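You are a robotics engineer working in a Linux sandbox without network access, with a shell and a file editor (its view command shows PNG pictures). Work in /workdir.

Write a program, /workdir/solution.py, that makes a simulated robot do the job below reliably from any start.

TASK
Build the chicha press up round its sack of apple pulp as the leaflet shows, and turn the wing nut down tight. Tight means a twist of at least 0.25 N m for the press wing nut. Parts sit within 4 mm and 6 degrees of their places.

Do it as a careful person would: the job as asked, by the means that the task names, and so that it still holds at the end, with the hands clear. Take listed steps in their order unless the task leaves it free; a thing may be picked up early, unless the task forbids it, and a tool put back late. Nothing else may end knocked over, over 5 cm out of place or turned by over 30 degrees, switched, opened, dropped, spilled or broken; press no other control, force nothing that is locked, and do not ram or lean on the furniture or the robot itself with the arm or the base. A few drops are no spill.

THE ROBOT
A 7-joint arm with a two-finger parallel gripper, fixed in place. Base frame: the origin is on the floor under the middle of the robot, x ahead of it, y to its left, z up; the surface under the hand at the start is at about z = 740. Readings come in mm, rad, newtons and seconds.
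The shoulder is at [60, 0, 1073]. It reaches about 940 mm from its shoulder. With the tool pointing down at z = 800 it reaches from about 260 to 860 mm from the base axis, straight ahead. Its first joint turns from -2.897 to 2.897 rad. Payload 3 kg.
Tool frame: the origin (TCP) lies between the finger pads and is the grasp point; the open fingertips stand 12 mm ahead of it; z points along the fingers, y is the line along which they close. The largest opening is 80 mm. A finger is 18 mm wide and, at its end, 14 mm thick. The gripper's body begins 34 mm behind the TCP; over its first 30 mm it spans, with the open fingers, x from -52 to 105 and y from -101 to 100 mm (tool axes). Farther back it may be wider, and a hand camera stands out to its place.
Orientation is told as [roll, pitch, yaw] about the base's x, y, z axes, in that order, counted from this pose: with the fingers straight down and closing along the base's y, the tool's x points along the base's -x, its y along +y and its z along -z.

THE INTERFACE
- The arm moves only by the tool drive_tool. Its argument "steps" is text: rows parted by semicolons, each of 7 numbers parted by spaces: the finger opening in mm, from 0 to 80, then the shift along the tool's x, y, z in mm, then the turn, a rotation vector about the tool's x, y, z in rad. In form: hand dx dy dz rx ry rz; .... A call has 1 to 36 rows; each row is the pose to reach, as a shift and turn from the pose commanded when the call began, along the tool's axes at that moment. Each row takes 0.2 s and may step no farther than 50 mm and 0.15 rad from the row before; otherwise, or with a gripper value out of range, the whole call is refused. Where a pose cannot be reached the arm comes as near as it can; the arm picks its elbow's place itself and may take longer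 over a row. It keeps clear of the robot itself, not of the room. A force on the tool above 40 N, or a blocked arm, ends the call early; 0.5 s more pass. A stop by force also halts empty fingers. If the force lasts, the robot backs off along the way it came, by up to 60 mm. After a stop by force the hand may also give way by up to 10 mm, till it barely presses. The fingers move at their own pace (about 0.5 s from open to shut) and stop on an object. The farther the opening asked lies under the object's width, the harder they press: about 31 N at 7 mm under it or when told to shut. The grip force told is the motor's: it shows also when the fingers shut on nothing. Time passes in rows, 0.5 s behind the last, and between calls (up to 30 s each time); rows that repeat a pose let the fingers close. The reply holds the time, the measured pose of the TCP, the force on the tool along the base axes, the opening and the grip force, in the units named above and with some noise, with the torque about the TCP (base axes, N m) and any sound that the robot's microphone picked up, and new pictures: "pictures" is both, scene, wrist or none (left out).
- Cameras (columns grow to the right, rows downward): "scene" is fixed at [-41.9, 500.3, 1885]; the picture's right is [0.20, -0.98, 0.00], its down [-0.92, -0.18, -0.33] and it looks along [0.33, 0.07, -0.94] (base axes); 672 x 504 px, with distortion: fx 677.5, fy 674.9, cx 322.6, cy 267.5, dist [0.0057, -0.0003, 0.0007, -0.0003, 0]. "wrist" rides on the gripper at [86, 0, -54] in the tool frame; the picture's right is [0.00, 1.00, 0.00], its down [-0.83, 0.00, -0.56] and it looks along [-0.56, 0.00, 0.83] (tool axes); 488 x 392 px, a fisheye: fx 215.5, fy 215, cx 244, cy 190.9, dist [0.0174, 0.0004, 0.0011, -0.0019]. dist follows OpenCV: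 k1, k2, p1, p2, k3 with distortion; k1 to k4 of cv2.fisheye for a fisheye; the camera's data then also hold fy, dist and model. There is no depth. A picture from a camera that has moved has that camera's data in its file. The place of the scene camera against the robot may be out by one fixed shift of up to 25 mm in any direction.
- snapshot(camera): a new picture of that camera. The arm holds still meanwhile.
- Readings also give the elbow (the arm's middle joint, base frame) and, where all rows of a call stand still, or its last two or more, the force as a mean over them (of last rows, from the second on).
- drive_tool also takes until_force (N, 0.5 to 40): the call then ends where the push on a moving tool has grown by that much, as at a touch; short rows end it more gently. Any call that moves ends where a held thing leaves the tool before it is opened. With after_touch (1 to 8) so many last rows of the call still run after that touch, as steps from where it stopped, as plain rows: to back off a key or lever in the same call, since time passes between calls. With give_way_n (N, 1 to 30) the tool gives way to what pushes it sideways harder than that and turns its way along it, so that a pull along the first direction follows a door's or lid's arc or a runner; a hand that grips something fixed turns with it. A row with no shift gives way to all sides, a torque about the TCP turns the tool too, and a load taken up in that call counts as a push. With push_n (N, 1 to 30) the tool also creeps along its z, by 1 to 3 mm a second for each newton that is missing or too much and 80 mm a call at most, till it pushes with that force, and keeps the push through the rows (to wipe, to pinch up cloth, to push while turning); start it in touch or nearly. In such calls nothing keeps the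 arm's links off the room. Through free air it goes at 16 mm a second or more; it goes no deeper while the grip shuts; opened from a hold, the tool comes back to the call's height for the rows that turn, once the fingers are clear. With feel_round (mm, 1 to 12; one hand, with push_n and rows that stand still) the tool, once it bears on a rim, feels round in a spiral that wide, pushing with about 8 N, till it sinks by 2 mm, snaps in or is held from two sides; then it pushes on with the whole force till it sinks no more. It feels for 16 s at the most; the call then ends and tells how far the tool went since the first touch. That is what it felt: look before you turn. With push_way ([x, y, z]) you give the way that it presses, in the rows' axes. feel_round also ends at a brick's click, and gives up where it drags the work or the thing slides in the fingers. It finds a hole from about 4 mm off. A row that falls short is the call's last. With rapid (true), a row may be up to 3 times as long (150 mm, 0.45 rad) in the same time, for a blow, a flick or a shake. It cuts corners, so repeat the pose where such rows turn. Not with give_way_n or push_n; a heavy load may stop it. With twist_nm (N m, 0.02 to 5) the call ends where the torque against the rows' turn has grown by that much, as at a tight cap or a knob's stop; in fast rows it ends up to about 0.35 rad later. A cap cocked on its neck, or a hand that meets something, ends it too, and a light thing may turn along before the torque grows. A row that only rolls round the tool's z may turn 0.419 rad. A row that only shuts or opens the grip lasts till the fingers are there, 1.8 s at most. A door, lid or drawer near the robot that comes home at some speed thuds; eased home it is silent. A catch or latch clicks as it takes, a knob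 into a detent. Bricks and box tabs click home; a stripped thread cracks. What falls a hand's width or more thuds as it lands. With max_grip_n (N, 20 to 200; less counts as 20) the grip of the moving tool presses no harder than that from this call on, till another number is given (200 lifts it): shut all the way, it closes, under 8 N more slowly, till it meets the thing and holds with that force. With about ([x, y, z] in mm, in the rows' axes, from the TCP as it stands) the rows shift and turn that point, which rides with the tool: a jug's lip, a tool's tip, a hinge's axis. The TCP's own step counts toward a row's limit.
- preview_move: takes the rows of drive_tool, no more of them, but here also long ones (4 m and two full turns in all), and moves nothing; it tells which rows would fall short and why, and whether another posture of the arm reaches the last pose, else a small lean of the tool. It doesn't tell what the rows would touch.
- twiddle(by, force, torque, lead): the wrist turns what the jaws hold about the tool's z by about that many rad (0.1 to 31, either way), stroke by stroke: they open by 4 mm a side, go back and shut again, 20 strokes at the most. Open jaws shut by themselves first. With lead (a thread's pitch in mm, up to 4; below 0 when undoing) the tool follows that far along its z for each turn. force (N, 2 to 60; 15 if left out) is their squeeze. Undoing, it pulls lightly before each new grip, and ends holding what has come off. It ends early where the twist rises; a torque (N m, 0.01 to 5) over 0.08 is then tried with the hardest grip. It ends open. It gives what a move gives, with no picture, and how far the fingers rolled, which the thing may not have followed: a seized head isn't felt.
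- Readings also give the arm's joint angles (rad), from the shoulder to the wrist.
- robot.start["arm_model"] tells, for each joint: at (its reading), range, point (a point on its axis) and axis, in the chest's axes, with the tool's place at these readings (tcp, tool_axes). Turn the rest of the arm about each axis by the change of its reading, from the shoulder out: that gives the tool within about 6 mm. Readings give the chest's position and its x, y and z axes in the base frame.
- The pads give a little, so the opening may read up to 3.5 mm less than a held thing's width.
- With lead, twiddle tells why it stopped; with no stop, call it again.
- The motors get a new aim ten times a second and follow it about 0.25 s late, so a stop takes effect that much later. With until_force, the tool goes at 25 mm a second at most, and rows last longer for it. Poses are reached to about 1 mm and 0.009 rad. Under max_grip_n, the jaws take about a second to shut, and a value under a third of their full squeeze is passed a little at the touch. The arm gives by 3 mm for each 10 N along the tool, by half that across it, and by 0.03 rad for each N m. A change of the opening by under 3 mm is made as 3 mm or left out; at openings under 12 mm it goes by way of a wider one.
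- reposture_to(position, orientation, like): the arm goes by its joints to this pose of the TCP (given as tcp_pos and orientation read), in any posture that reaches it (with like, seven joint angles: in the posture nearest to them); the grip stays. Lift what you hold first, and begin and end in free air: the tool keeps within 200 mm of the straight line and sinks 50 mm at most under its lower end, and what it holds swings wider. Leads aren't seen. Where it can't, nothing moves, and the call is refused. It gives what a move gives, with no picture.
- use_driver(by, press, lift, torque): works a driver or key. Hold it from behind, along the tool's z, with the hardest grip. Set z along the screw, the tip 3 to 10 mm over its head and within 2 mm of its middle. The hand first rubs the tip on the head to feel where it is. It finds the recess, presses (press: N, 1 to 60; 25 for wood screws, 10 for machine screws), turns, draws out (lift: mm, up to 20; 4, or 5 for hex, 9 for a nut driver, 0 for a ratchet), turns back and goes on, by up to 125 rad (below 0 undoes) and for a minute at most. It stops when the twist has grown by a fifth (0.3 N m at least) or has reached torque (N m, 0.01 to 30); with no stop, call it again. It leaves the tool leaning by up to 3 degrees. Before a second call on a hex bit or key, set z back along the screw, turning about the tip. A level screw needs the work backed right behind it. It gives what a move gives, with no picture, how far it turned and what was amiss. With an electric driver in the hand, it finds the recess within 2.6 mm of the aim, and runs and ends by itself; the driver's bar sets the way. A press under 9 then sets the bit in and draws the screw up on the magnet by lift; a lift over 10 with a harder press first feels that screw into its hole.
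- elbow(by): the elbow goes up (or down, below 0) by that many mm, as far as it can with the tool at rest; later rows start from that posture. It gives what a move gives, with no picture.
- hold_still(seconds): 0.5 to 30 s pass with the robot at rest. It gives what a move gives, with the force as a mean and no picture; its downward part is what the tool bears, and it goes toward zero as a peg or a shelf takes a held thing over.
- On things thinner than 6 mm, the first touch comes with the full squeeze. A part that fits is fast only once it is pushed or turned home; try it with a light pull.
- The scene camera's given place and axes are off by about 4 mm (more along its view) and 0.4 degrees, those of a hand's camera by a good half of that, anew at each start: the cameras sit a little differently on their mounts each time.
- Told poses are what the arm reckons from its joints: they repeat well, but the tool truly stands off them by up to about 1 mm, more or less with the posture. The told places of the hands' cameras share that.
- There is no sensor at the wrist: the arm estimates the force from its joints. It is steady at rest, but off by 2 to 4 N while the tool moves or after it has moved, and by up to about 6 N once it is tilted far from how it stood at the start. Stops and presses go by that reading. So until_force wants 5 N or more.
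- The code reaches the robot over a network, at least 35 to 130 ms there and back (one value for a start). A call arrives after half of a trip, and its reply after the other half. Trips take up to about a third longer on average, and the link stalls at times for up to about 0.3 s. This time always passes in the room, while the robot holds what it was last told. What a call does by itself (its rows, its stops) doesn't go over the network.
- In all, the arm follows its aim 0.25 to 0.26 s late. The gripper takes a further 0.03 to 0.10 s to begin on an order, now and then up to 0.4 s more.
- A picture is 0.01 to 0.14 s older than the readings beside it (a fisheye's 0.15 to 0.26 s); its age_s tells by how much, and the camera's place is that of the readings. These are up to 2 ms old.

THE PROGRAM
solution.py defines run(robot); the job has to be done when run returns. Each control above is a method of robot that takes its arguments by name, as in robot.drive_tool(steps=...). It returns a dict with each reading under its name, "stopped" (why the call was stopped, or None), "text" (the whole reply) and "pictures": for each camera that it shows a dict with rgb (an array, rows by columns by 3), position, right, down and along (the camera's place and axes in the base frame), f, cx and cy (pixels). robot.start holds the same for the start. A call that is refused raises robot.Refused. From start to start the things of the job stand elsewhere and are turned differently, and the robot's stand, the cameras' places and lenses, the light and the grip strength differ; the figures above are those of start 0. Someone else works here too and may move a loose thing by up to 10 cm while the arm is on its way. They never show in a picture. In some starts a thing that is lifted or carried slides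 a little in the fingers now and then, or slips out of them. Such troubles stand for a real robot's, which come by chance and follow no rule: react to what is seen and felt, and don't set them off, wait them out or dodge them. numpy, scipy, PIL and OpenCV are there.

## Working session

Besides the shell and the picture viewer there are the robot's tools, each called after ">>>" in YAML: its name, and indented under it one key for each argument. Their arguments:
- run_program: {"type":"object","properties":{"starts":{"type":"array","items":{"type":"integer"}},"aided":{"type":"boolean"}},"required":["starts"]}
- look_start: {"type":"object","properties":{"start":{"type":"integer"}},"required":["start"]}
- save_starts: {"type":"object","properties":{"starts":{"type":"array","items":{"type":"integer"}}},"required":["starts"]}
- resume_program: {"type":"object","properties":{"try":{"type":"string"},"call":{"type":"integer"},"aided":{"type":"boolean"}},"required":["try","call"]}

Start 0 reads:
time: 0.0
tcp_pos: [370.4, 370.0, 1124.5]
orientation: [-0.001, 0.0, 0.0]
contact_force: [0.0, 0.0, 0.0]
wrist_torque: [0.0, 0.0, 0.0]
grip_width: 79.9
grip_force: 0.0
joint angles: [0.831, -0.23, 0.038, 2.189, 0.009, 1.183, 0.866]
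elbow: [63.0, 7.8, 1399.0]
chest position: [0.0, -0.1, 1073.0]
chest axes: [[1.0, 0.0, 0.0], [0.0, 1.0, 0.0], [0.0, 0.0, 1.0]]
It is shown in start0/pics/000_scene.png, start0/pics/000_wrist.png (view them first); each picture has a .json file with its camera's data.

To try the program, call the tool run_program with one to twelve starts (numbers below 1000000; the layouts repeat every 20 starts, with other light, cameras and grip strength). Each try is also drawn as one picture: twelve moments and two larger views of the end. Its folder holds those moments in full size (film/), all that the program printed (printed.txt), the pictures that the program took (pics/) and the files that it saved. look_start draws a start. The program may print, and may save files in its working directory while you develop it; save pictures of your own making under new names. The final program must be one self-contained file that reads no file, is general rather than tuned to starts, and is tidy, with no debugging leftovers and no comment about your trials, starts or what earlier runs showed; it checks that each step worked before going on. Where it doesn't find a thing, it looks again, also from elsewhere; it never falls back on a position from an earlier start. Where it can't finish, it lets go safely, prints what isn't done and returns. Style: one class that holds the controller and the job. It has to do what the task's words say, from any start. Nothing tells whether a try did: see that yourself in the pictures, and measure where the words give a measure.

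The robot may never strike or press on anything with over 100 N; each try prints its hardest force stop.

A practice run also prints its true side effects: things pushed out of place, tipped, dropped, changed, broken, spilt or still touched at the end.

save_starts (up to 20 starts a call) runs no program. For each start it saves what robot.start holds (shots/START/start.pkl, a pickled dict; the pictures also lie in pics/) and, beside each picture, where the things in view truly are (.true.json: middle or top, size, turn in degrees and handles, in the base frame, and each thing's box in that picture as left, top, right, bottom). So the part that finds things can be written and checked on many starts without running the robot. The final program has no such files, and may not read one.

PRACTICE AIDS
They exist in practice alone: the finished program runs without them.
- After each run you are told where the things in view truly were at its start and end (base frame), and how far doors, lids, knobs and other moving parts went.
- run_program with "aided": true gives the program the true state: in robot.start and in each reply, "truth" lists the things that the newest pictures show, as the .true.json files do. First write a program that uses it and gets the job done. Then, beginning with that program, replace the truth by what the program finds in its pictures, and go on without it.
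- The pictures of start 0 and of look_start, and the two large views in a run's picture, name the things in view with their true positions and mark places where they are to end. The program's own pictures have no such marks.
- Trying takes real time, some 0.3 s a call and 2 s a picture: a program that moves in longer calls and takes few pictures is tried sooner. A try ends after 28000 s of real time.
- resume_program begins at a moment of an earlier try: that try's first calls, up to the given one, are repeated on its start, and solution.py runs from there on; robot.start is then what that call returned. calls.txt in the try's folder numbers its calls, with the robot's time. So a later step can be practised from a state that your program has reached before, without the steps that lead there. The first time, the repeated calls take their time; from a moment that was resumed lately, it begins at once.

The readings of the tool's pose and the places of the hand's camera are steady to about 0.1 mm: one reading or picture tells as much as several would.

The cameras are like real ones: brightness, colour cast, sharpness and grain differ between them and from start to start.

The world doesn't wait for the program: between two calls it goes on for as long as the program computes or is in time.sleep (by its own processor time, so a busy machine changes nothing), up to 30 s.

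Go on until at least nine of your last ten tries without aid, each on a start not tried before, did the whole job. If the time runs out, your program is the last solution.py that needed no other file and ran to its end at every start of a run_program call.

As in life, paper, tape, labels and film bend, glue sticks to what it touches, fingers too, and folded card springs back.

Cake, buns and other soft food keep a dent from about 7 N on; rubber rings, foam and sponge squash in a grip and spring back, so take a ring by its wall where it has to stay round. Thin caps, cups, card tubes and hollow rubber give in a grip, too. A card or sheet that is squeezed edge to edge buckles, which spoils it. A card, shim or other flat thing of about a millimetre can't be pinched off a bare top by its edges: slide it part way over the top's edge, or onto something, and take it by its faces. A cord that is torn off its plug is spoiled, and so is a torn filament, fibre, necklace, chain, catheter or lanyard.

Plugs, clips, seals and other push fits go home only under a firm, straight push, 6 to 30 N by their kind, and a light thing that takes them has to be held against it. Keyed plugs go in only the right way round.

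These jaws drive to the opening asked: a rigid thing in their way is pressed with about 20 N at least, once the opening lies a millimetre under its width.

```bash
cd /workdir; ls -laR . | head -50; cat start0/pics/*.json; nproc; free -g; python3 -c "import cv2, scipy, numpy; print(cv2.__version__, scipy.__version__, numpy.__version__)"
```

```text
.:
total 16
drwxr-xr-x  4 agent agent 4096 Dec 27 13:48 .
drwxr-xr-x 22 root  root  4096 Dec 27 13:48 ..
drwxr-xr-x  2 agent agent 4096 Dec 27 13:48 pics
drwxr-xr-x  3 agent agent 4096 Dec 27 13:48 start0

./pics:
total 8
drwxr-xr-x 2 agent agent 4096 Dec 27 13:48 .
drwxr-xr-x 4 agent agent 4096 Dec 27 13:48 ..

./start0:
total 12
drwxr-xr-x 3 agent agent 4096 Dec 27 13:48 .
drwxr-xr-x 4 agent agent 4096 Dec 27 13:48 ..
drwxr-xr-x 2 agent agent 4096 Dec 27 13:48 pics

./start0/pics:
total 716
drwxr-xr-x 2 agent agent   4096 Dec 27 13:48 .
drwxr-xr-x 3 agent agent   4096 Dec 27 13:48 ..
-rw-r--r-- 1 agent agent    274 Jan  1  1970 000_scene.json
-rw-r--r-- 1 agent agent 465631 Jan  1  1970 000_scene.png
-rw-r--r-- 1 agent agent    266 Jan  1  1970 000_wrist.json
-rw-r--r-- 1 agent agent 248516 Jan  1  1970 000_wrist.png
{"position": [-41.9, 500.3, 1885.0], "right": [0.1956, -0.9807, 0.0], "down": [-0.9248, -0.1845, -0.3328], "along": [0.3264, 0.0651, -0.943], "f": 677.5, "cx": 322.6, "cy": 267.5, "fy": 674.9, "dist": [0.0057, -0.0003, 0.0007, -0.0003, 0], "model": "radial", "age_s": 0.094}{"position": [284.6, 369.7, 1178.4], "right": [0.0004, 1.0, 0.001], "down": [0.827, -0.0008, 0.5623], "along": [0.5623, 0.0006, -0.827], "f": 215.5, "cx": 244.0, "cy": 190.9, "fy": 215.0, "dist": [0.0174, 0.0004, 0.0011, -0.0019], "model": "fisheye", "age_s": 0.198}2
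               total        used        free      shared  buff/cache   available
Mem:               3           0           3           0           0           3
Swap:              0           0           0
4.12.0 1.16.1 2.3.5
```

View /workdir/start0/pics/000_scene.png

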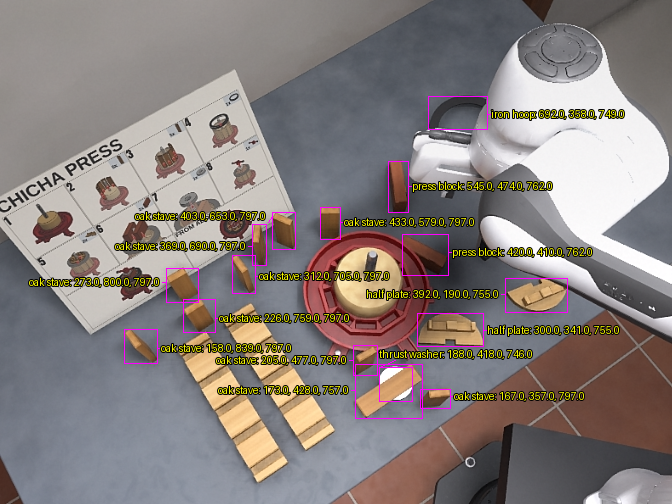

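View /workdir/start0/pics/000_wrist.png

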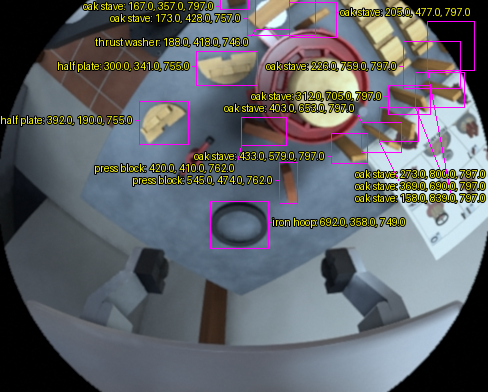

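>>> save_starts:
  starts: [0,1,2,3,4,5,6,7,8,9,10,11,12,13,14,15,16,17,18,19]

```text
shots/0: start.pkl, pics/000_scene.true.json, pics/000_wrist.true.json
shots/1: start.pkl, pics/000_scene.true.json, pics/000_wrist.true.json
shots/2: start.pkl, pics/000_scene.true.json, pics/000_wrist.true.json
shots/3: start.pkl, pics/000_scene.true.json, pics/000_wrist.true.json
shots/4: start.pkl, pics/000_scene.true.json, pics/000_wrist.true.json
shots/5: start.pkl, pics/000_scene.true.json, pics/000_wrist.true.json
shots/6: start.pkl, pics/000_scene.true.json, pics/000_wrist.true.json
shots/7: start.pkl, pics/000_scene.true.json, pics/000_wrist.true.json
shots/8: start.pkl, pics/000_scene.true.json, pics/000_wrist.true.json
shots/9: start.pkl, pics/000_scene.true.json, pics/000_wrist.true.json
shots/10: start.pkl, pics/000_scene.true.json, pics/000_wrist.true.json
shots/11: start.pkl, pics/000_scene.true.json, pics/000_wrist.true.json
shots/12: start.pkl, pics/000_scene.true.json, pics/000_wrist.true.json
shots/13: start.pkl, pics/000_scene.true.json, pics/000_wrist.true.json
shots/14: start.pkl, pics/000_scene.true.json, pics/000_wrist.true.json
shots/15: start.pkl, pics/000_scene.true.json, pics/000_wrist.true.json
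shots/16: start.pkl, pics/000_scene.true.json, pics/000_wrist.true.json
shots/17: start.pkl, pics/000_scene.true.json, pics/000_wrist.true.json
shots/18: start.pkl, pics/000_scene.true.json, pics/000_wrist.true.json
shots/19: start.pkl, pics/000_scene.true.json, pics/000_wrist.true.json
```

```bash
cd /workdir; ls shots/0/pics; python3 -c "
import json,pickle
for l in json.load(open('shots/0/pics/000_scene.true.json')).items() if isinstance(json.load(open('shots/0/pics/000_scene.true.json')),dict) else json.load(open('shots/0/pics/000_scene.true.json')): print(l)
s=pickle.load(open('shots/0/start.pkl','rb'))
for k,v in s.items():
    if k!='pictures': print(k,v)
print({k:(v if k!='rgb' else v.shape) for k,v in s['pictures']['wrist'].items()})
"
```

```text
000_scene.json
000_scene.png
000_scene.true.json
000_wrist.json
000_wrist.png
000_wrist.true.json
('time_s', 0.0)
('things', [{'name': 'oak stave', 'centre': [205.0, 477.0, 797.0], 'size': [32.0, 11.0, 115.0], 'yaw': -48.0, 'tilt': 0, 'foot_top_z': [740.0, 855.0], 'box': [353, 345, 377, 375]}, {'name': 'oak stave', 'centre': [403.0, 653.0, 797.0], 'size': [32.0, 11.0, 115.0], 'yaw': -103.0, 'tilt': 0, 'foot_top_z': [740.0, 855.0], 'box': [272, 212, 295, 249]}, {'name': 'oak stave', 'centre': [273.0, 800.0, 797.0], 'size': [32.0, 11.0, 115.0], 'yaw': -46.0, 'tilt': 0, 'foot_top_z': [740.0, 855.0], 'box': [166, 268, 198, 302]}, {'name': 'oak stave', 'centre': [312.0, 705.0, 797.0], 'size': [32.0, 11.0, 115.0], 'yaw': -133.0, 'tilt': 0, 'foot_top_z': [740.0, 855.0], 'box': [232, 255, 255, 293]}, {'name': 'oak stave', 'centre': [433.0, 579.0, 797.0], 'size': [32.0, 11.0, 115.0], 'yaw': -78.0, 'tilt': 0, 'foot_top_z': [740.0, 855.0], 'box': [320, 207, 340, 239]}, {'name': 'oak stave', 'centre': [226.0, 759.0, 797.0], 'size':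 [32.0, 11.0, 115.0], 'yaw': 136.0, 'tilt': 0, 'foot_top_z': [740.0, 855.0], 'box': [183, 299, 215, 332]}, {'name': 'oak stave', 'centre': [167.0, 357.0, 797.0], 'size': [32.0, 11.0, 115.0], 'yaw': 107.0, 'tilt': 0, 'foot_top_z': [740.0, 855.0], 'box': [420, 389, 450, 408]}, {'name': 'oak stave', 'centre': [369.0, 690.0, 797.0], 'size': [32.0, 11.0, 115.0], 'yaw': -172.0, 'tilt': 0, 'foot_top_z': [740.0, 855.0], 'box': [252, 224, 266, 265]}, {'name': 'oak stave', 'centre': [173.0, 428.0, 757.0], 'size': [32.0, 11.0, 115.0], 'yaw': 44.0, 'tilt': 90, 'foot_top_z': [752.0, 763.0], 'box': [355, 364, 422, 418]}, {'name': 'oak stave', 'centre': [158.0, 839.0, 797.0], 'size': [32.0, 11.0, 115.0], 'yaw': -129.0, 'tilt': 0, 'foot_top_z': [740.0, 855.0], 'box': [124, 329, 157, 363]}, {'name': 'iron hoop', 'centre': [692.0, 358.0, 749.0], 'size': [155.0, 155.0, 19.0], 'yaw': 15.0, 'tilt': 0, 'foot_top_z': [740.0, 759.0], 'box': [428, 96, 487, 129]}, {'name': 'half plate', 'centre': [300.0, 341.0, 755.0], 'size': [111.0, 55.0, 31.0], 'yaw': -81.0, 'tilt': 0, 'foot_top_z': [740.0, 771.0], 'box': [417, 313, 483, 346]}, {'name': 'press block', 'centre': [545.0, 474.0, 762.0], 'size': [22.0, 84.0, 45.0], 'yaw': -73.0, 'tilt': 0, 'foot_top_z': [740.0, 785.0], 'box': [388, 161, 408, 212]}, {'name': 'half plate', 'centre': [392.0, 190.0, 755.0], 'size': [111.0, 55.0, 31.0], 'yaw': 124.0, 'tilt': 0, 'foot_top_z': [740.0, 771.0], 'box': [505, 278, 567, 312]}, {'name': 'press block', 'centre': [420.0, 410.0, 762.0], 'size': [22.0, 84.0, 45.0], 'yaw': 161.0, 'tilt': 0, 'foot_top_z': [740.0, 785.0], 'box': [402, 234, 448, 275]}, {'name': 'thrust washer', 'centre': [188.0, 418.0, 746.0], 'size': [56.0, 53.0, 12.0], 'yaw': 127.0, 'tilt': 0, 'foot_top_z': [740.0, 752.0], 'box': [379, 367, 412, 401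]}])
stopped None
text time: 0.0
tcp_pos: [370.4, 370.0, 1124.5]
orientation: [-0.001, 0.0, 0.0]
contact_force: [0.0, 0.0, 0.0]
wrist_torque: [0.0, 0.0, 0.0]
grip_width: 79.9
grip_force: 0.0
joint angles: [0.831, -0.23, 0.038, 2.189, 0.009, 1.183, 0.866]
elbow: [63.0, 7.8, 1399.0]
chest position: [0.0, -0.1, 1073.0]
chest axes: [[1.0, 0.0, 0.0], [0.0, 1.0, 0.0], [0.0, 0.0, 1.0]]
time 0.0
tcp_pos [370.4, 370.0, 1124.5]
orientation [-0.001, 0.0, 0.0]
contact_force [0.0, 0.0, 0.0]
wrist_torque [0.0, 0.0, 0.0]
grip_width 79.9
grip_force 0.0
joint angles [0.831, -0.23, 0.038, 2.189, 0.009, 1.183, 0.866]
elbow [63.0, 7.8, 1399.0]
chest position [0.0, -0.1, 1073.0]
chest axes [[1.0, 0.0, 0.0], [0.0, 1.0, 0.0], [0.0, 0.0, 1.0]]
arm_model {'at': [0.83147, -0.23108, 0.03822, 2.18777, 0.00942, 1.18421, 0.86516], 'range': [[-2.86234, 2.86234], [-1.72788, 1.72788], [-2.86234, 2.86234], [0.10472, 3.03687], [-2.86234, 2.86234], [-0.57596, 3.12414], [-3.64774, 2.07694]], 'point': [[60.0, 0.0, 0.0], [60.0, 0.0, 0.0], [11.2, -53.5, 307.6], [63.0, 7.9, 326.5], [313.2, 302.8, 258.4], [313.2, 302.8, 258.4], [370.4, 369.9, 151.4]], 'axis': [[0.0, 0.0, 1.0], [-0.7389, 0.6738, 0.0], [-0.1544, -0.1693, 0.9734], [-0.7634, 0.6459, -0.0088], [0.6009, 0.7051, -0.3765], [-0.7611, 0.6486, 0.0], [0.0005, 0.0005, -1.0]], 'slides': [False, False, False, False, False, False, False], 'tcp': [370.4, 369.9, 51.4], 'tool_axes': [[-1.0, 0.0001, -0.0005], [0.0001, 1.0, 0.0005], [0.0005, 0.0005, -1.0]]}
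{'position': array([ 284.6,  369.7, 1178.4]), 'right': array([4.e-04, 1.e+00, 1.e-03]), 'down': array([ 8.270e-01, -8.000e-04,  5.623e-01]), 'along': array([ 5.623e-01,  6.000e-04, -8.270e-01]), 'f': 215.5, 'cx': 244.0, 'cy': 190.9, 'fy': 215.0, 'dist': array([ 0.0174,  0.0004,  0.0011, -0.0019]), 'model': 'fisheye', 'age_s': 0.198, 'rgb': (392, 488, 3)}
```

```bash
cd /workdir; mkdir -p v; python3 -c "
import pickle,cv2,numpy as np
ims=[]
for i in range(20):
    s=pickle.load(open(f'shots/{i}/start.pkl','rb'))
    ims.append(s['pictures']['scene']['rgb'][:,:,::-1])
    print(i,s['tcp_pos'],s['orientation'],s['pictures']['scene']['position'],s['pictures']['scene']['along'],s['pictures']['scene']['f'], s['chest position'], s['pictures']['wrist']['f'],ims[-1].shape,s['pictures']['wrist']['rgb'].shape)
for k in range(5):
    cv2.imwrite(f'v/m{k}.png',np.vstack([np.hstack(ims[4*k:4*k+2]),np.hstack(ims[4*k+2:4*k+4])]))
cv2.imwrite('v/a.png',cv2.resize(ims[0][50:350,0:320],None,fx=4,fy=4,interpolation=cv2.INTER_CUBIC))
cv2.imwrite('v/b.png',cv2.resize(ims[0][190:490,160:580],None,fx=3.3,fy=3.3,interpolation=cv2.INTER_CUBIC))
"
```

```text
0 [370.4, 370.0, 1124.5] [-0.001, 0.0, 0.0] [ -41.9  500.3 1885. ] [ 0.3264  0.0651 -0.943 ] 677.5 [0.0, -0.1, 1073.0] 215.5 (504, 672, 3) (392, 488, 3)
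1 [460.6, 159.8, 1138.3] [0.0, 0.0, -0.002] [ 250.6  222.1 1977.3] [ 0.1917  0.0194 -0.9813] 618.6 [-0.1, 0.0, 1072.9] 215.5 (504, 672, 3) (392, 488, 3)
2 [475.8, 266.4, 1090.9] [0.0, 0.0, 0.002] [ 308.   389.6 1988.7] [ 0.2229 -0.0733 -0.9721] 508.6 [0.0, 0.0, 1073.1] 215.5 (504, 672, 3) (392, 488, 3)
3 [206.5, 403.0, 1118.8] [0.002, 0.002, -0.004] [ 193.5   28.1 1979. ] [ 0.2351  0.1437 -0.9613] 574.1 [-0.1, -0.1, 1073.0] 215.5 (504, 672, 3) (392, 488, 3)
4 [528.7, -59.5, 1093.7] [0.0, 0.0, 0.0] [-196.3 1334.3 1723.5] [ 0.5346 -0.6266 -0.567 ] 710.0 [-0.2, 0.1, 1073.0] 215.5 (504, 672, 3) (392, 488, 3)
5 [435.8, 193.6, 1154.8] [0.0, 0.0, 0.0] [-125.3  190.  2225.8] [ 0.2809  0.1101 -0.9534] 668.2 [-0.1, -0.0, 1073.0] 215.5 (504, 672, 3) (392, 488, 3)
6 [417.1, 247.3, 1174.8] [0.0, 0.0, -0.005] [ 157.4  325.  2287.2] [ 0.256  -0.0188 -0.9665] 710.0 [-0.0, -0.0, 1073.0] 215.5 (504, 672, 3) (392, 488, 3)
7 [527.3, 158.9, 1156.9] [0.0, 0.002, 0.0] [ 192.3  596.9 1925. ] [ 0.2179 -0.1603 -0.9627] 710.0 [-0.0, -0.1, 1072.9] 215.5 (504, 672, 3) (392, 488, 3)
8 [393.2, 147.6, 1157.5] [0.0, 0.002, 0.0] [ -10.8  356.5 1896.7] [ 0.2247  0.1432 -0.9638] 516.6 [0.1, -0.1, 1072.9] 215.5 (504, 672, 3) (392, 488, 3)
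9 [203.4, -346.6, 1084.3] [0.004, 0.002, -0.002] [1007.8   16.6 1515.7] [-0.5986 -0.5484 -0.5839] 700.7 [0.1, 0.1, 1072.8] 215.5 (504, 672, 3) (392, 488, 3)
10 [431.4, 289.0, 1180.1] [0.0, 0.0, 0.0] [ -40.9  892.4 1430.9] [ 0.5409 -0.6364 -0.5499] 626.0 [-0.1, -0.2, 1073.1] 215.5 (504, 672, 3) (392, 488, 3)
11 [326.5, -433.5, 1085.6] [0.0, 0.0, 0.0] [ 480.9  181.1 1963.3] [ 0.0523 -0.3144 -0.9478] 551.6 [-0.0, -0.1, 1073.0] 215.5 (504, 672, 3) (392, 488, 3)
12 [388.6, 323.7, 1181.7] [-0.002, 0.0, 0.002] [-145.7  315.6 2206.4] [ 0.2848  0.0619 -0.9566] 701.9 [-0.1, 0.0, 1073.0] 215.5 (504, 672, 3) (392, 488, 3)
13 [375.9, -240.4, 1112.9] [0.0, 0.0, 0.0] [   2.9  255.  2208.5] [ 0.2803 -0.1263 -0.9516] 710.0 [-0.0, 0.0, 1073.1] 215.5 (504, 672, 3) (392, 488, 3)
14 [190.2, 475.9, 1106.3] [0.0, 0.0, 0.0] [ 386.8  -68.7 1923.8] [ 0.1549  0.3426 -0.9266] 643.2 [0.1, -0.0, 1073.1] 215.5 (504, 672, 3) (392, 488, 3)
15 [536.2, 80.4, 1120.6] [-0.002, -0.002, 0.002] [ 127.3 -558.8 1510.6] [ 0.2973  0.748  -0.5935] 613.1 [0.0, 0.2, 1073.0] 215.5 (504, 672, 3) (392, 488, 3)
16 [267.1, 460.5, 1181.4] [-0.002, 0.002, 0.0] [-348.8 1255.8 1683.9] [ 0.5432 -0.6177 -0.5688] 710.0 [-0.1, -0.0, 1073.0] 215.5 (504, 672, 3) (392, 488, 3)
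17 [486.6, 199.3, 1102.9] [0.0, 0.0, 0.0] [-100.1 1168.8 1734.9] [ 0.4852 -0.6397 -0.5961] 710.0 [0.1, 0.1, 1072.9] 215.5 (504, 672, 3) (392, 488, 3)
18 [382.6, -6.1, 1160.5] [0.0, 0.0, 0.0] [  40.1  327.2 1919.8] [ 0.3464  0.0225 -0.9378] 652.3 [0.0, 0.1, 1072.9] 215.5 (504, 672, 3) (392, 488, 3)
19 [472.7, -246.0, 1189.2] [0.002, 0.0, 0.0] [ 482.2  124.3 1961. ] [ 0.0812 -0.2157 -0.9731] 434.1 [0.1, -0.1, 1073.1] 215.5 (504, 672, 3) (392, 488, 3)
```

View /workdir/v/a.png

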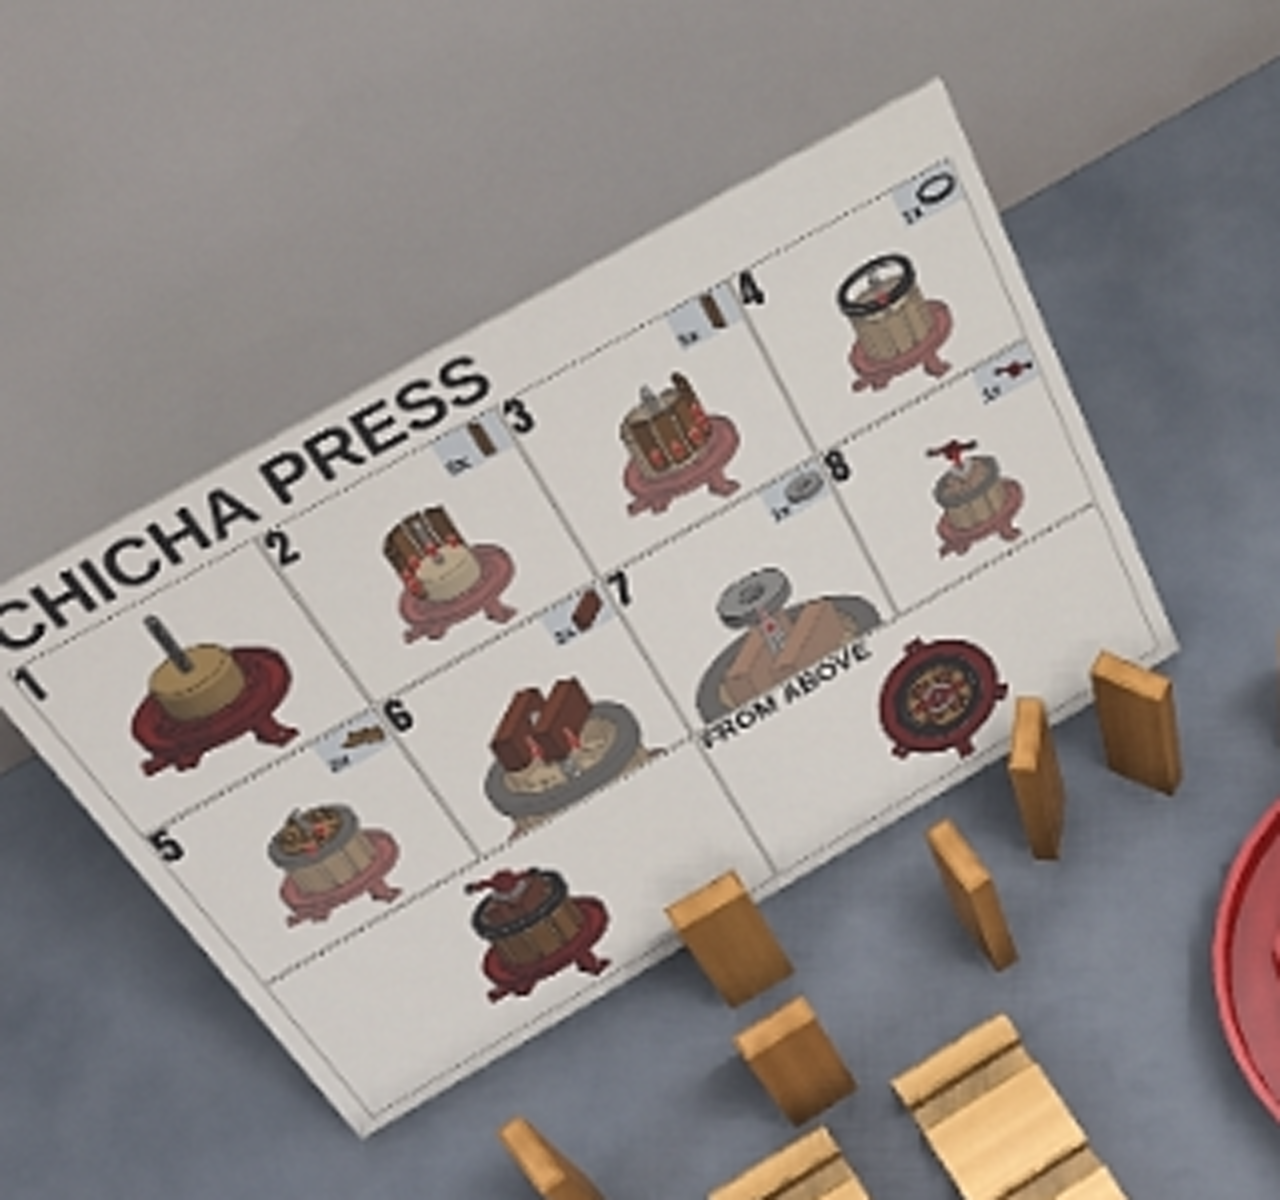

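View /workdir/v/b.png

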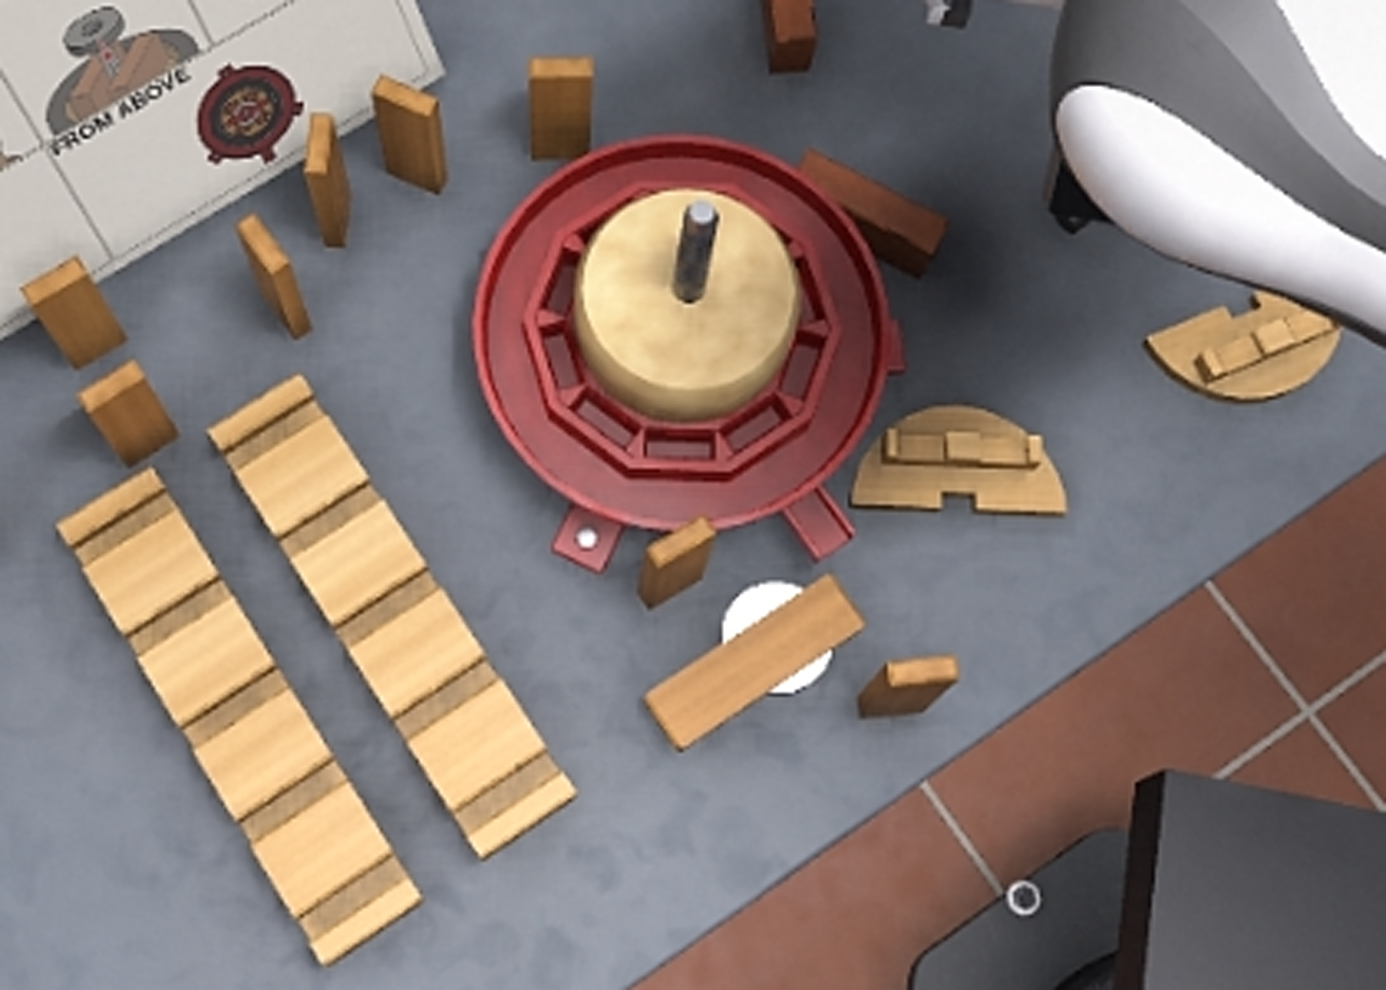

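View /workdir/v/m0.png

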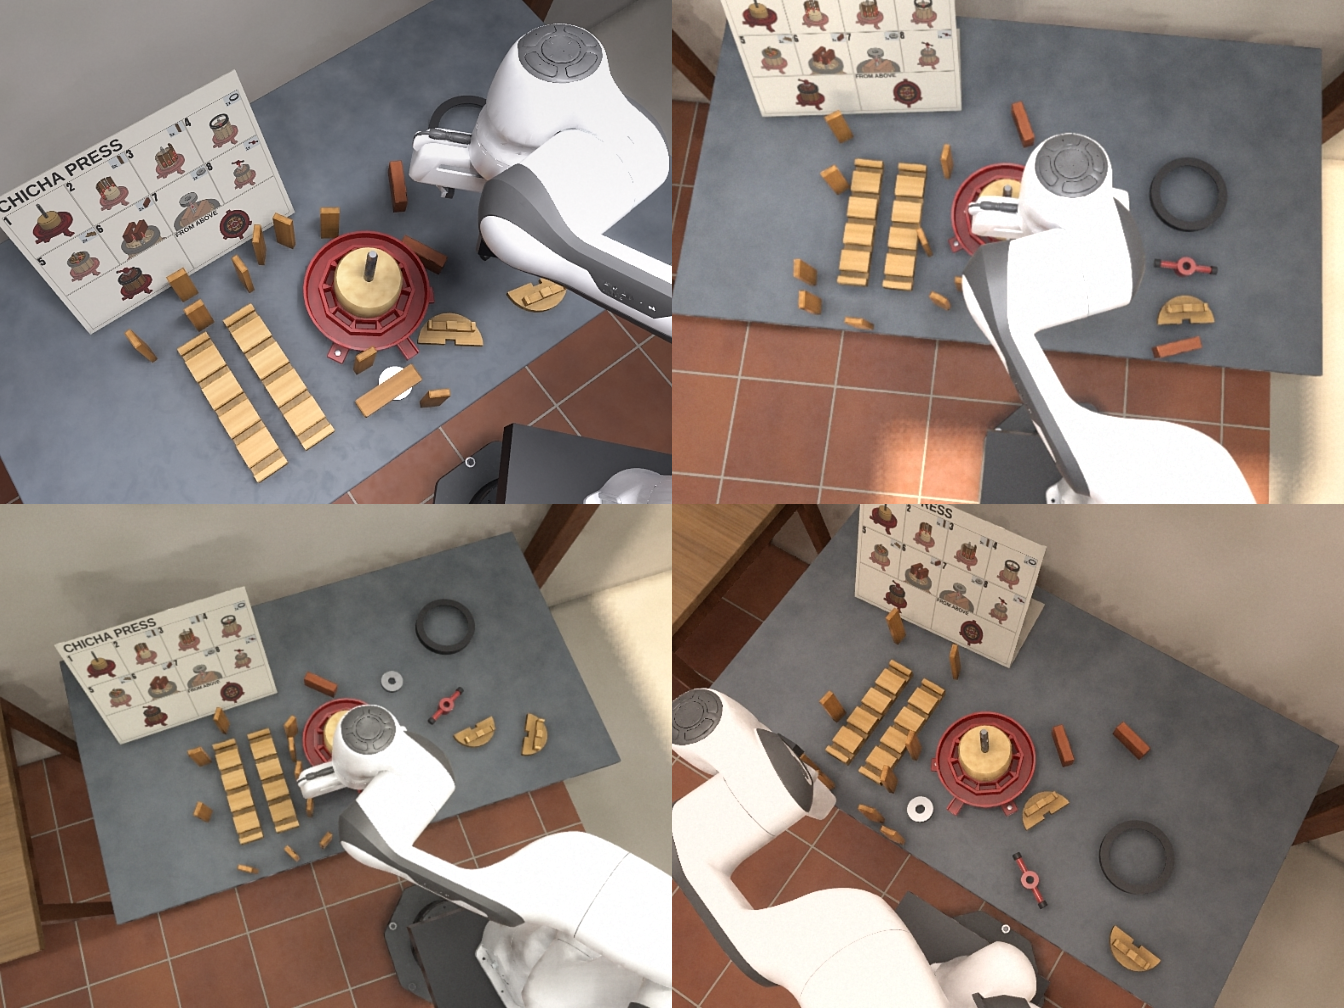

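View /workdir/v/m1.png

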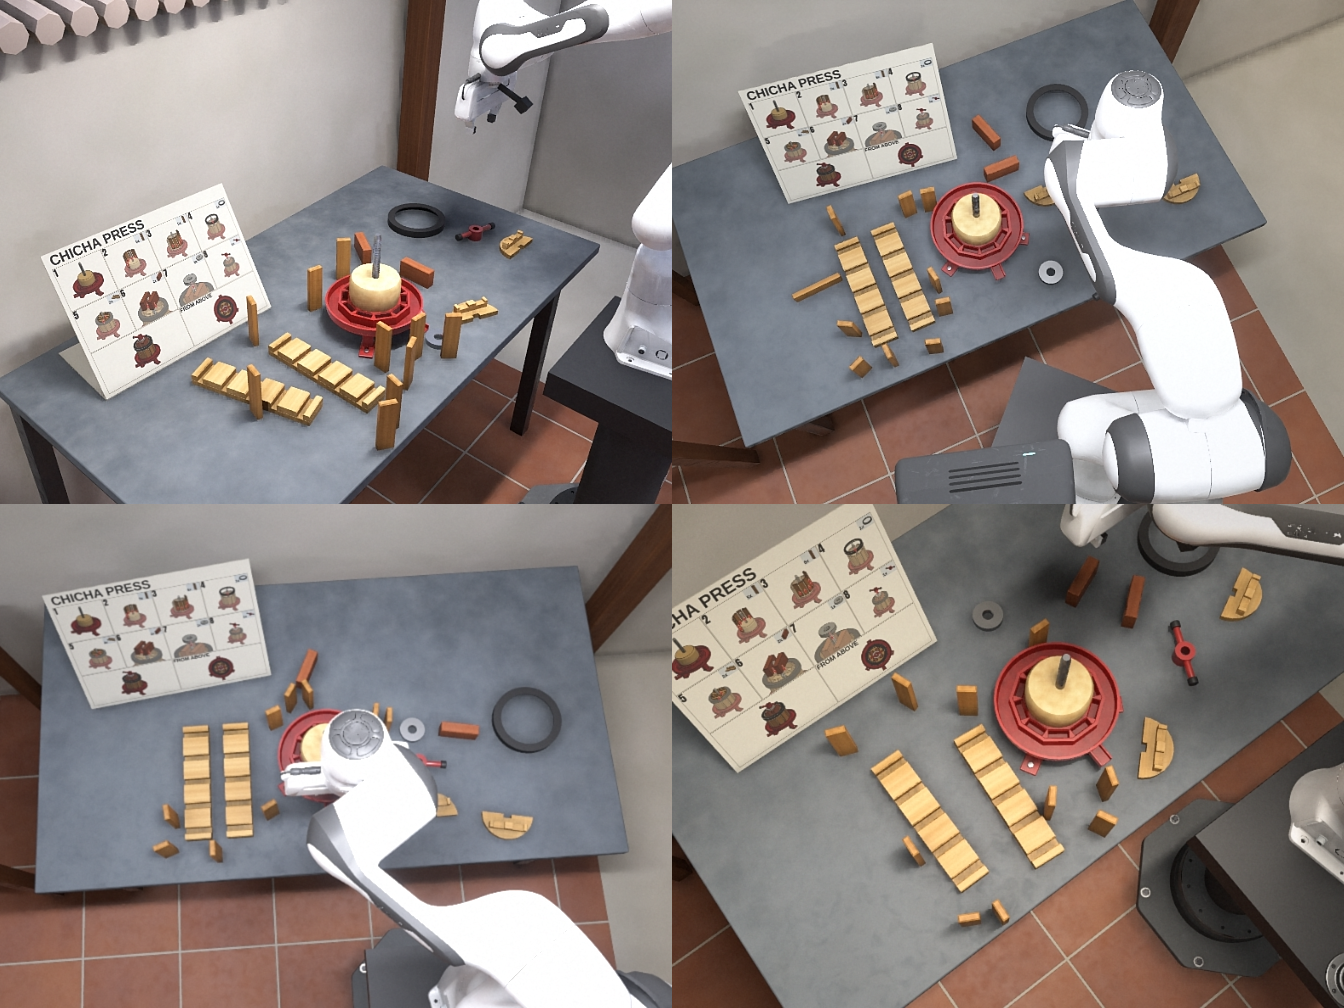

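View /workdir/v/m2.png

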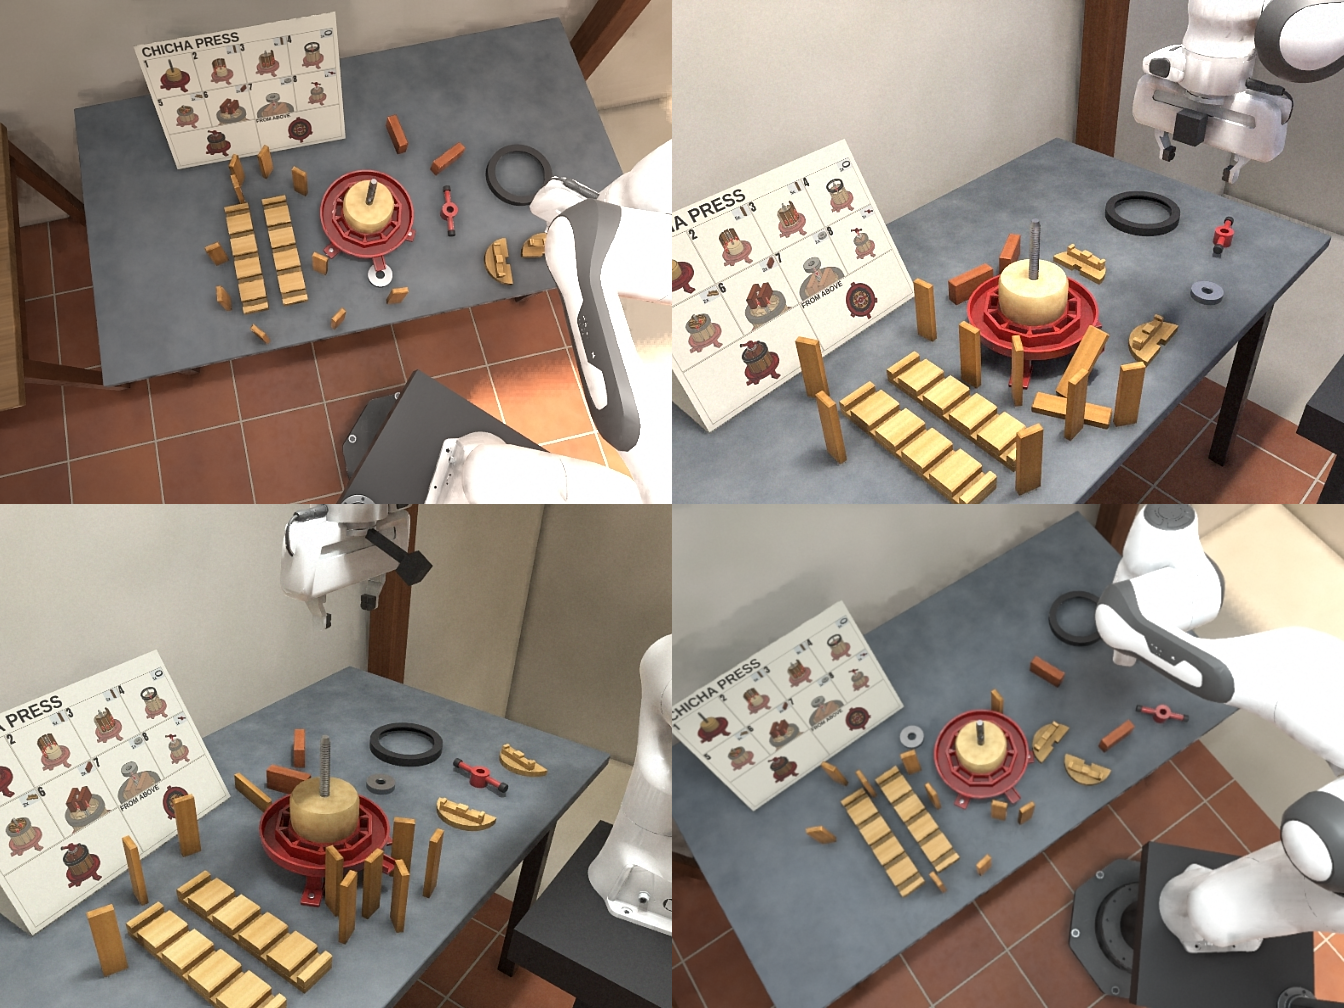

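View /workdir/v/m3.png

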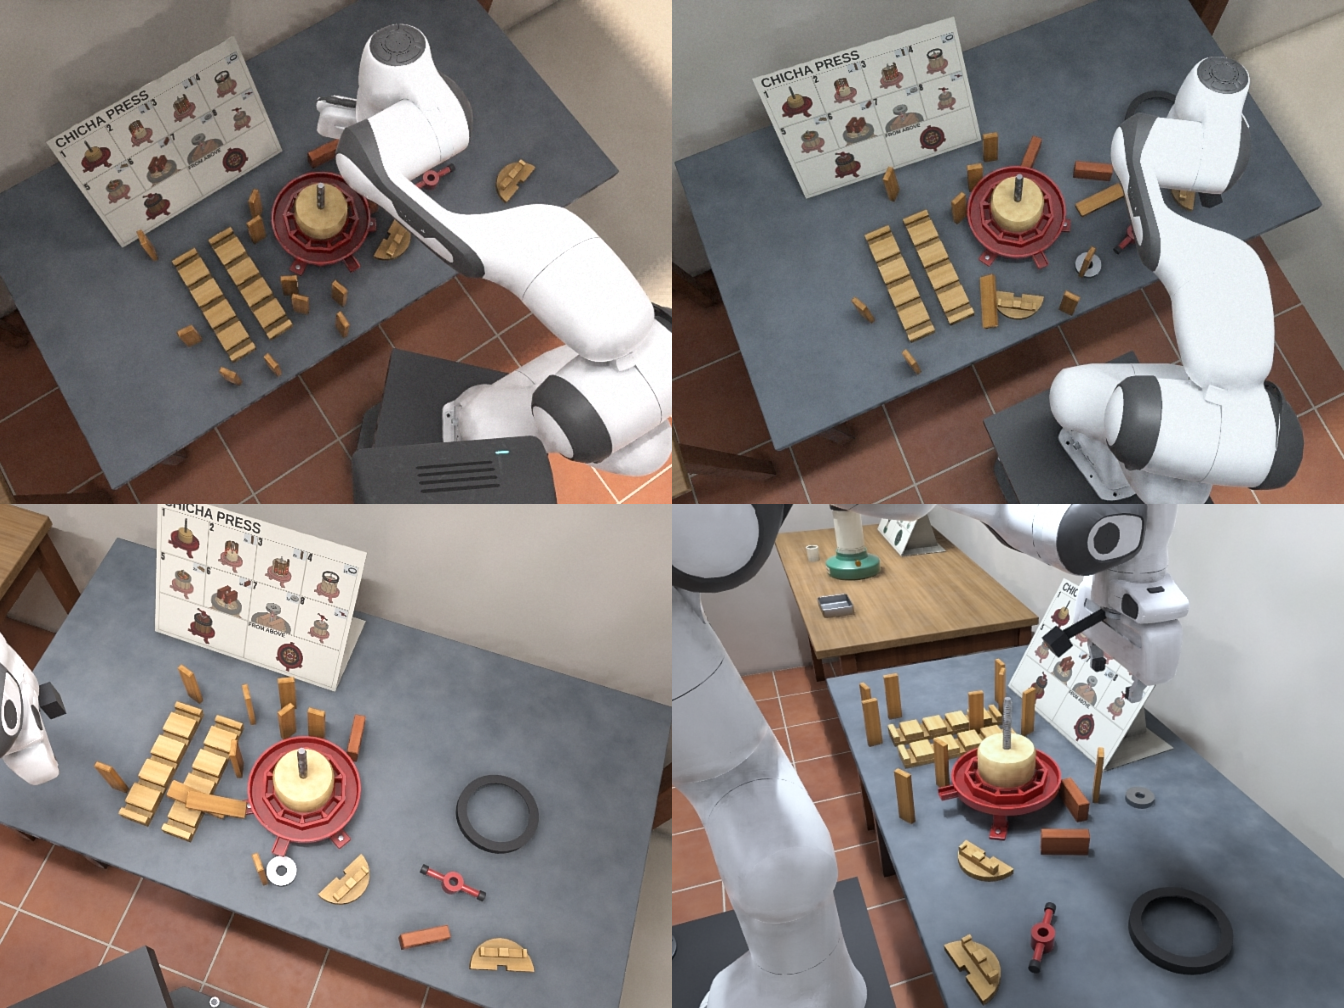

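View /workdir/v/m4.png

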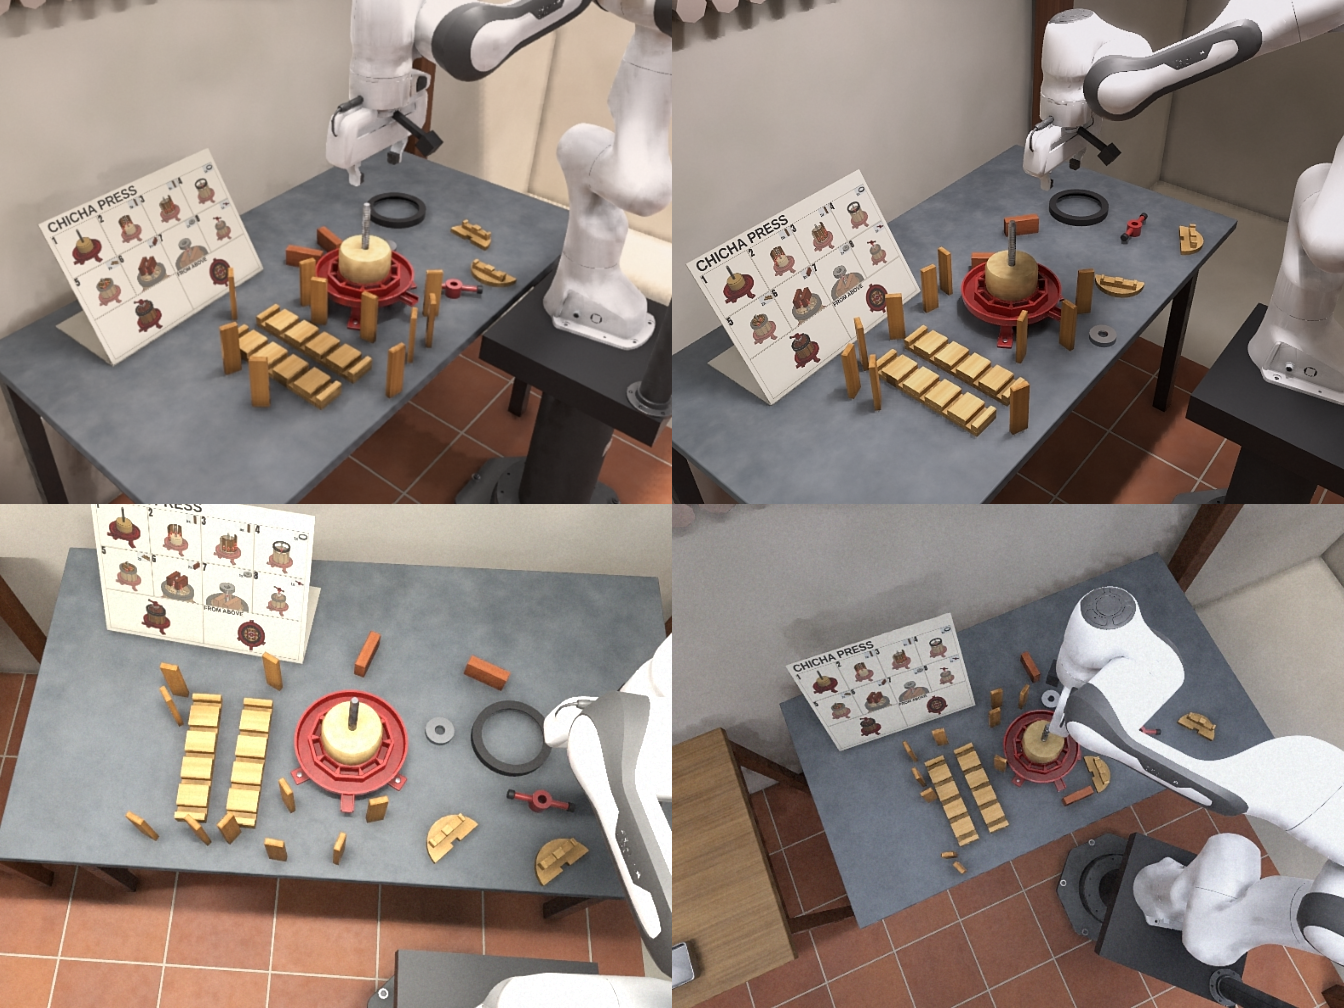

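```bash
cd /workdir; python3 -c "
import json,collections
for i in range(20):
    T={}
    for c in ['scene','wrist']:
        d=json.load(open(f'shots/{i}/pics/000_{c}.true.json'))
        for t in d['things']:
            T[(t['name'],tuple(t['centre']))]=t
    print(i,dict(collections.Counter(k[0] for k in T)))
    for k,t in T.items():
        if t['tilt']!=0 or t['foot_top_z'][0]>741 or set(t)-{'name','centre','size','yaw','tilt','foot_top_z','box'}: print('    ',{a:b for a,b in t.items() if a!='box'})
"
```

```text
0 {'oak stave': 10, 'iron hoop': 1, 'half plate': 2, 'press block': 2, 'thrust washer': 1}
     {'name': 'oak stave', 'centre': [173.0, 428.0, 757.0], 'size': [32.0, 11.0, 115.0], 'yaw': 44.0, 'tilt': 90, 'foot_top_z': [752.0, 763.0]}
1 {'oak stave': 10, 'iron hoop': 1, 'half plate': 2, 'press block': 2, 'thrust washer': 1}
2 {'oak stave': 10, 'iron hoop': 1, 'half plate': 2, 'press block': 2, 'thrust washer': 1}
3 {'oak stave': 10, 'iron hoop': 1, 'half plate': 2, 'press block': 2, 'thrust washer': 1}
4 {'oak stave': 10, 'iron hoop': 1, 'half plate': 2, 'press block': 2, 'thrust washer': 1}
5 {'oak stave': 10, 'iron hoop': 1, 'half plate': 2, 'press block': 2, 'thrust washer': 1}
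     {'name': 'oak stave', 'centre': [137.0, 713.0, 756.0], 'size': [32.0, 11.0, 115.0], 'yaw': 139.0, 'tilt': 90, 'foot_top_z': [740.0, 772.0]}
6 {'oak stave': 10, 'iron hoop': 1, 'half plate': 2, 'press block': 2, 'thrust washer': 1}
7 {'oak stave': 10, 'iron hoop': 1, 'half plate': 2, 'press block': 2, 'thrust washer': 1}
8 {'oak stave': 10, 'iron hoop': 1, 'half plate': 2, 'press block': 2, 'thrust washer': 1}
9 {'oak stave': 10, 'iron hoop': 1, 'half plate': 2, 'press block': 2, 'thrust washer': 1}
     {'name': 'oak stave', 'centre': [353.0, -404.0, 784.0], 'size': [32.0, 11.0, 115.0], 'yaw': -90.0, 'tilt': 44, 'foot_top_z': [739.0, 829.0]}
     {'name': 'oak stave', 'centre': [409.0, -378.0, 745.0], 'size': [32.0, 11.0, 115.0], 'yaw': -155.0, 'tilt': 90, 'foot_top_z': [740.0, 751.0]}
10 {'oak stave': 10, 'iron hoop': 1, 'half plate': 2, 'press block': 2, 'thrust washer': 1}
     {'name': 'oak stave', 'centre': [683.0, 238.0, 756.0], 'size': [32.0, 11.0, 115.0], 'yaw': 78.0, 'tilt': 90, 'foot_top_z': [740.0, 772.0]}
11 {'oak stave': 10, 'iron hoop': 1, 'half plate': 2, 'press block': 2, 'thrust washer': 1}
12 {'oak stave': 10, 'iron hoop': 1, 'half plate': 2, 'press block': 2, 'thrust washer': 1}
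13 {'oak stave': 10, 'iron hoop': 1, 'half plate': 2, 'press block': 2, 'thrust washer': 1}
     {'name': 'oak stave', 'centre': [360.0, -112.0, 809.0], 'size': [32.0, 11.0, 115.0], 'yaw': -53.0, 'tilt': 0, 'foot_top_z': [752.0, 867.0]}
     {'name': 'oak stave', 'centre': [383.0, 102.0, 753.0], 'size': [32.0, 11.0, 115.0], 'yaw': 69.0, 'tilt': 90, 'foot_top_z': [740.0, 767.0]}
     {'name': 'oak stave', 'centre': [497.0, -225.0, 745.0], 'size': [32.0, 11.0, 115.0], 'yaw': -177.0, 'tilt': 90, 'foot_top_z': [740.0, 751.0]}
14 {'oak stave': 10, 'iron hoop': 1, 'half plate': 2, 'press block': 2, 'thrust washer': 1}
     {'name': 'oak stave', 'centre': [347.0, 423.0, 777.0], 'size': [32.0, 11.0, 115.0], 'yaw': 47.0, 'tilt': 67, 'foot_top_z': [749.0, 805.0]}
     {'name': 'oak stave', 'centre': [375.0, 400.0, 774.0], 'size': [32.0, 11.0, 115.0], 'yaw': -121.0, 'tilt': 68, 'foot_top_z': [745.0, 802.0]}
15 {'oak stave': 10, 'iron hoop': 1, 'half plate': 2, 'press block': 2, 'thrust washer': 1}
16 {'oak stave': 10, 'iron hoop': 1, 'half plate': 2, 'press block': 2, 'thrust washer': 1}
17 {'oak stave': 10, 'iron hoop': 1, 'half plate': 2, 'press block': 2, 'thrust washer': 1}
18 {'oak stave': 10, 'iron hoop': 1, 'half plate': 2, 'press block': 2, 'thrust washer': 1}
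19 {'oak stave': 10, 'iron hoop': 1, 'half plate': 2, 'press block': 2, 'thrust washer': 1}
```

>>> look_start:
  start: 17

```text
time: 0.0
tcp_pos: [486.6, 199.3, 1102.9]
orientation: [0.0, 0.0, 0.0]
contact_force: [0.0, 0.0, 0.0]
wrist_torque: [0.0, 0.0, 0.0]
grip_width: 80.0
grip_force: 0.1
joint angles: [0.419, -0.253, 0.017, 2.267, 0.003, 1.129, 0.433]
elbow: [60.0, 1.0, 1400.0]
chest position: [0.1, 0.1, 1072.9]
chest axes: [[1.0, 0.0, 0.0], [0.0, 1.0, 0.0], [0.0, 0.0, 1.0]]
pictures: runs/002_start17/pics/000_scene.png, runs/002_start17/pics/000_wrist.png
```

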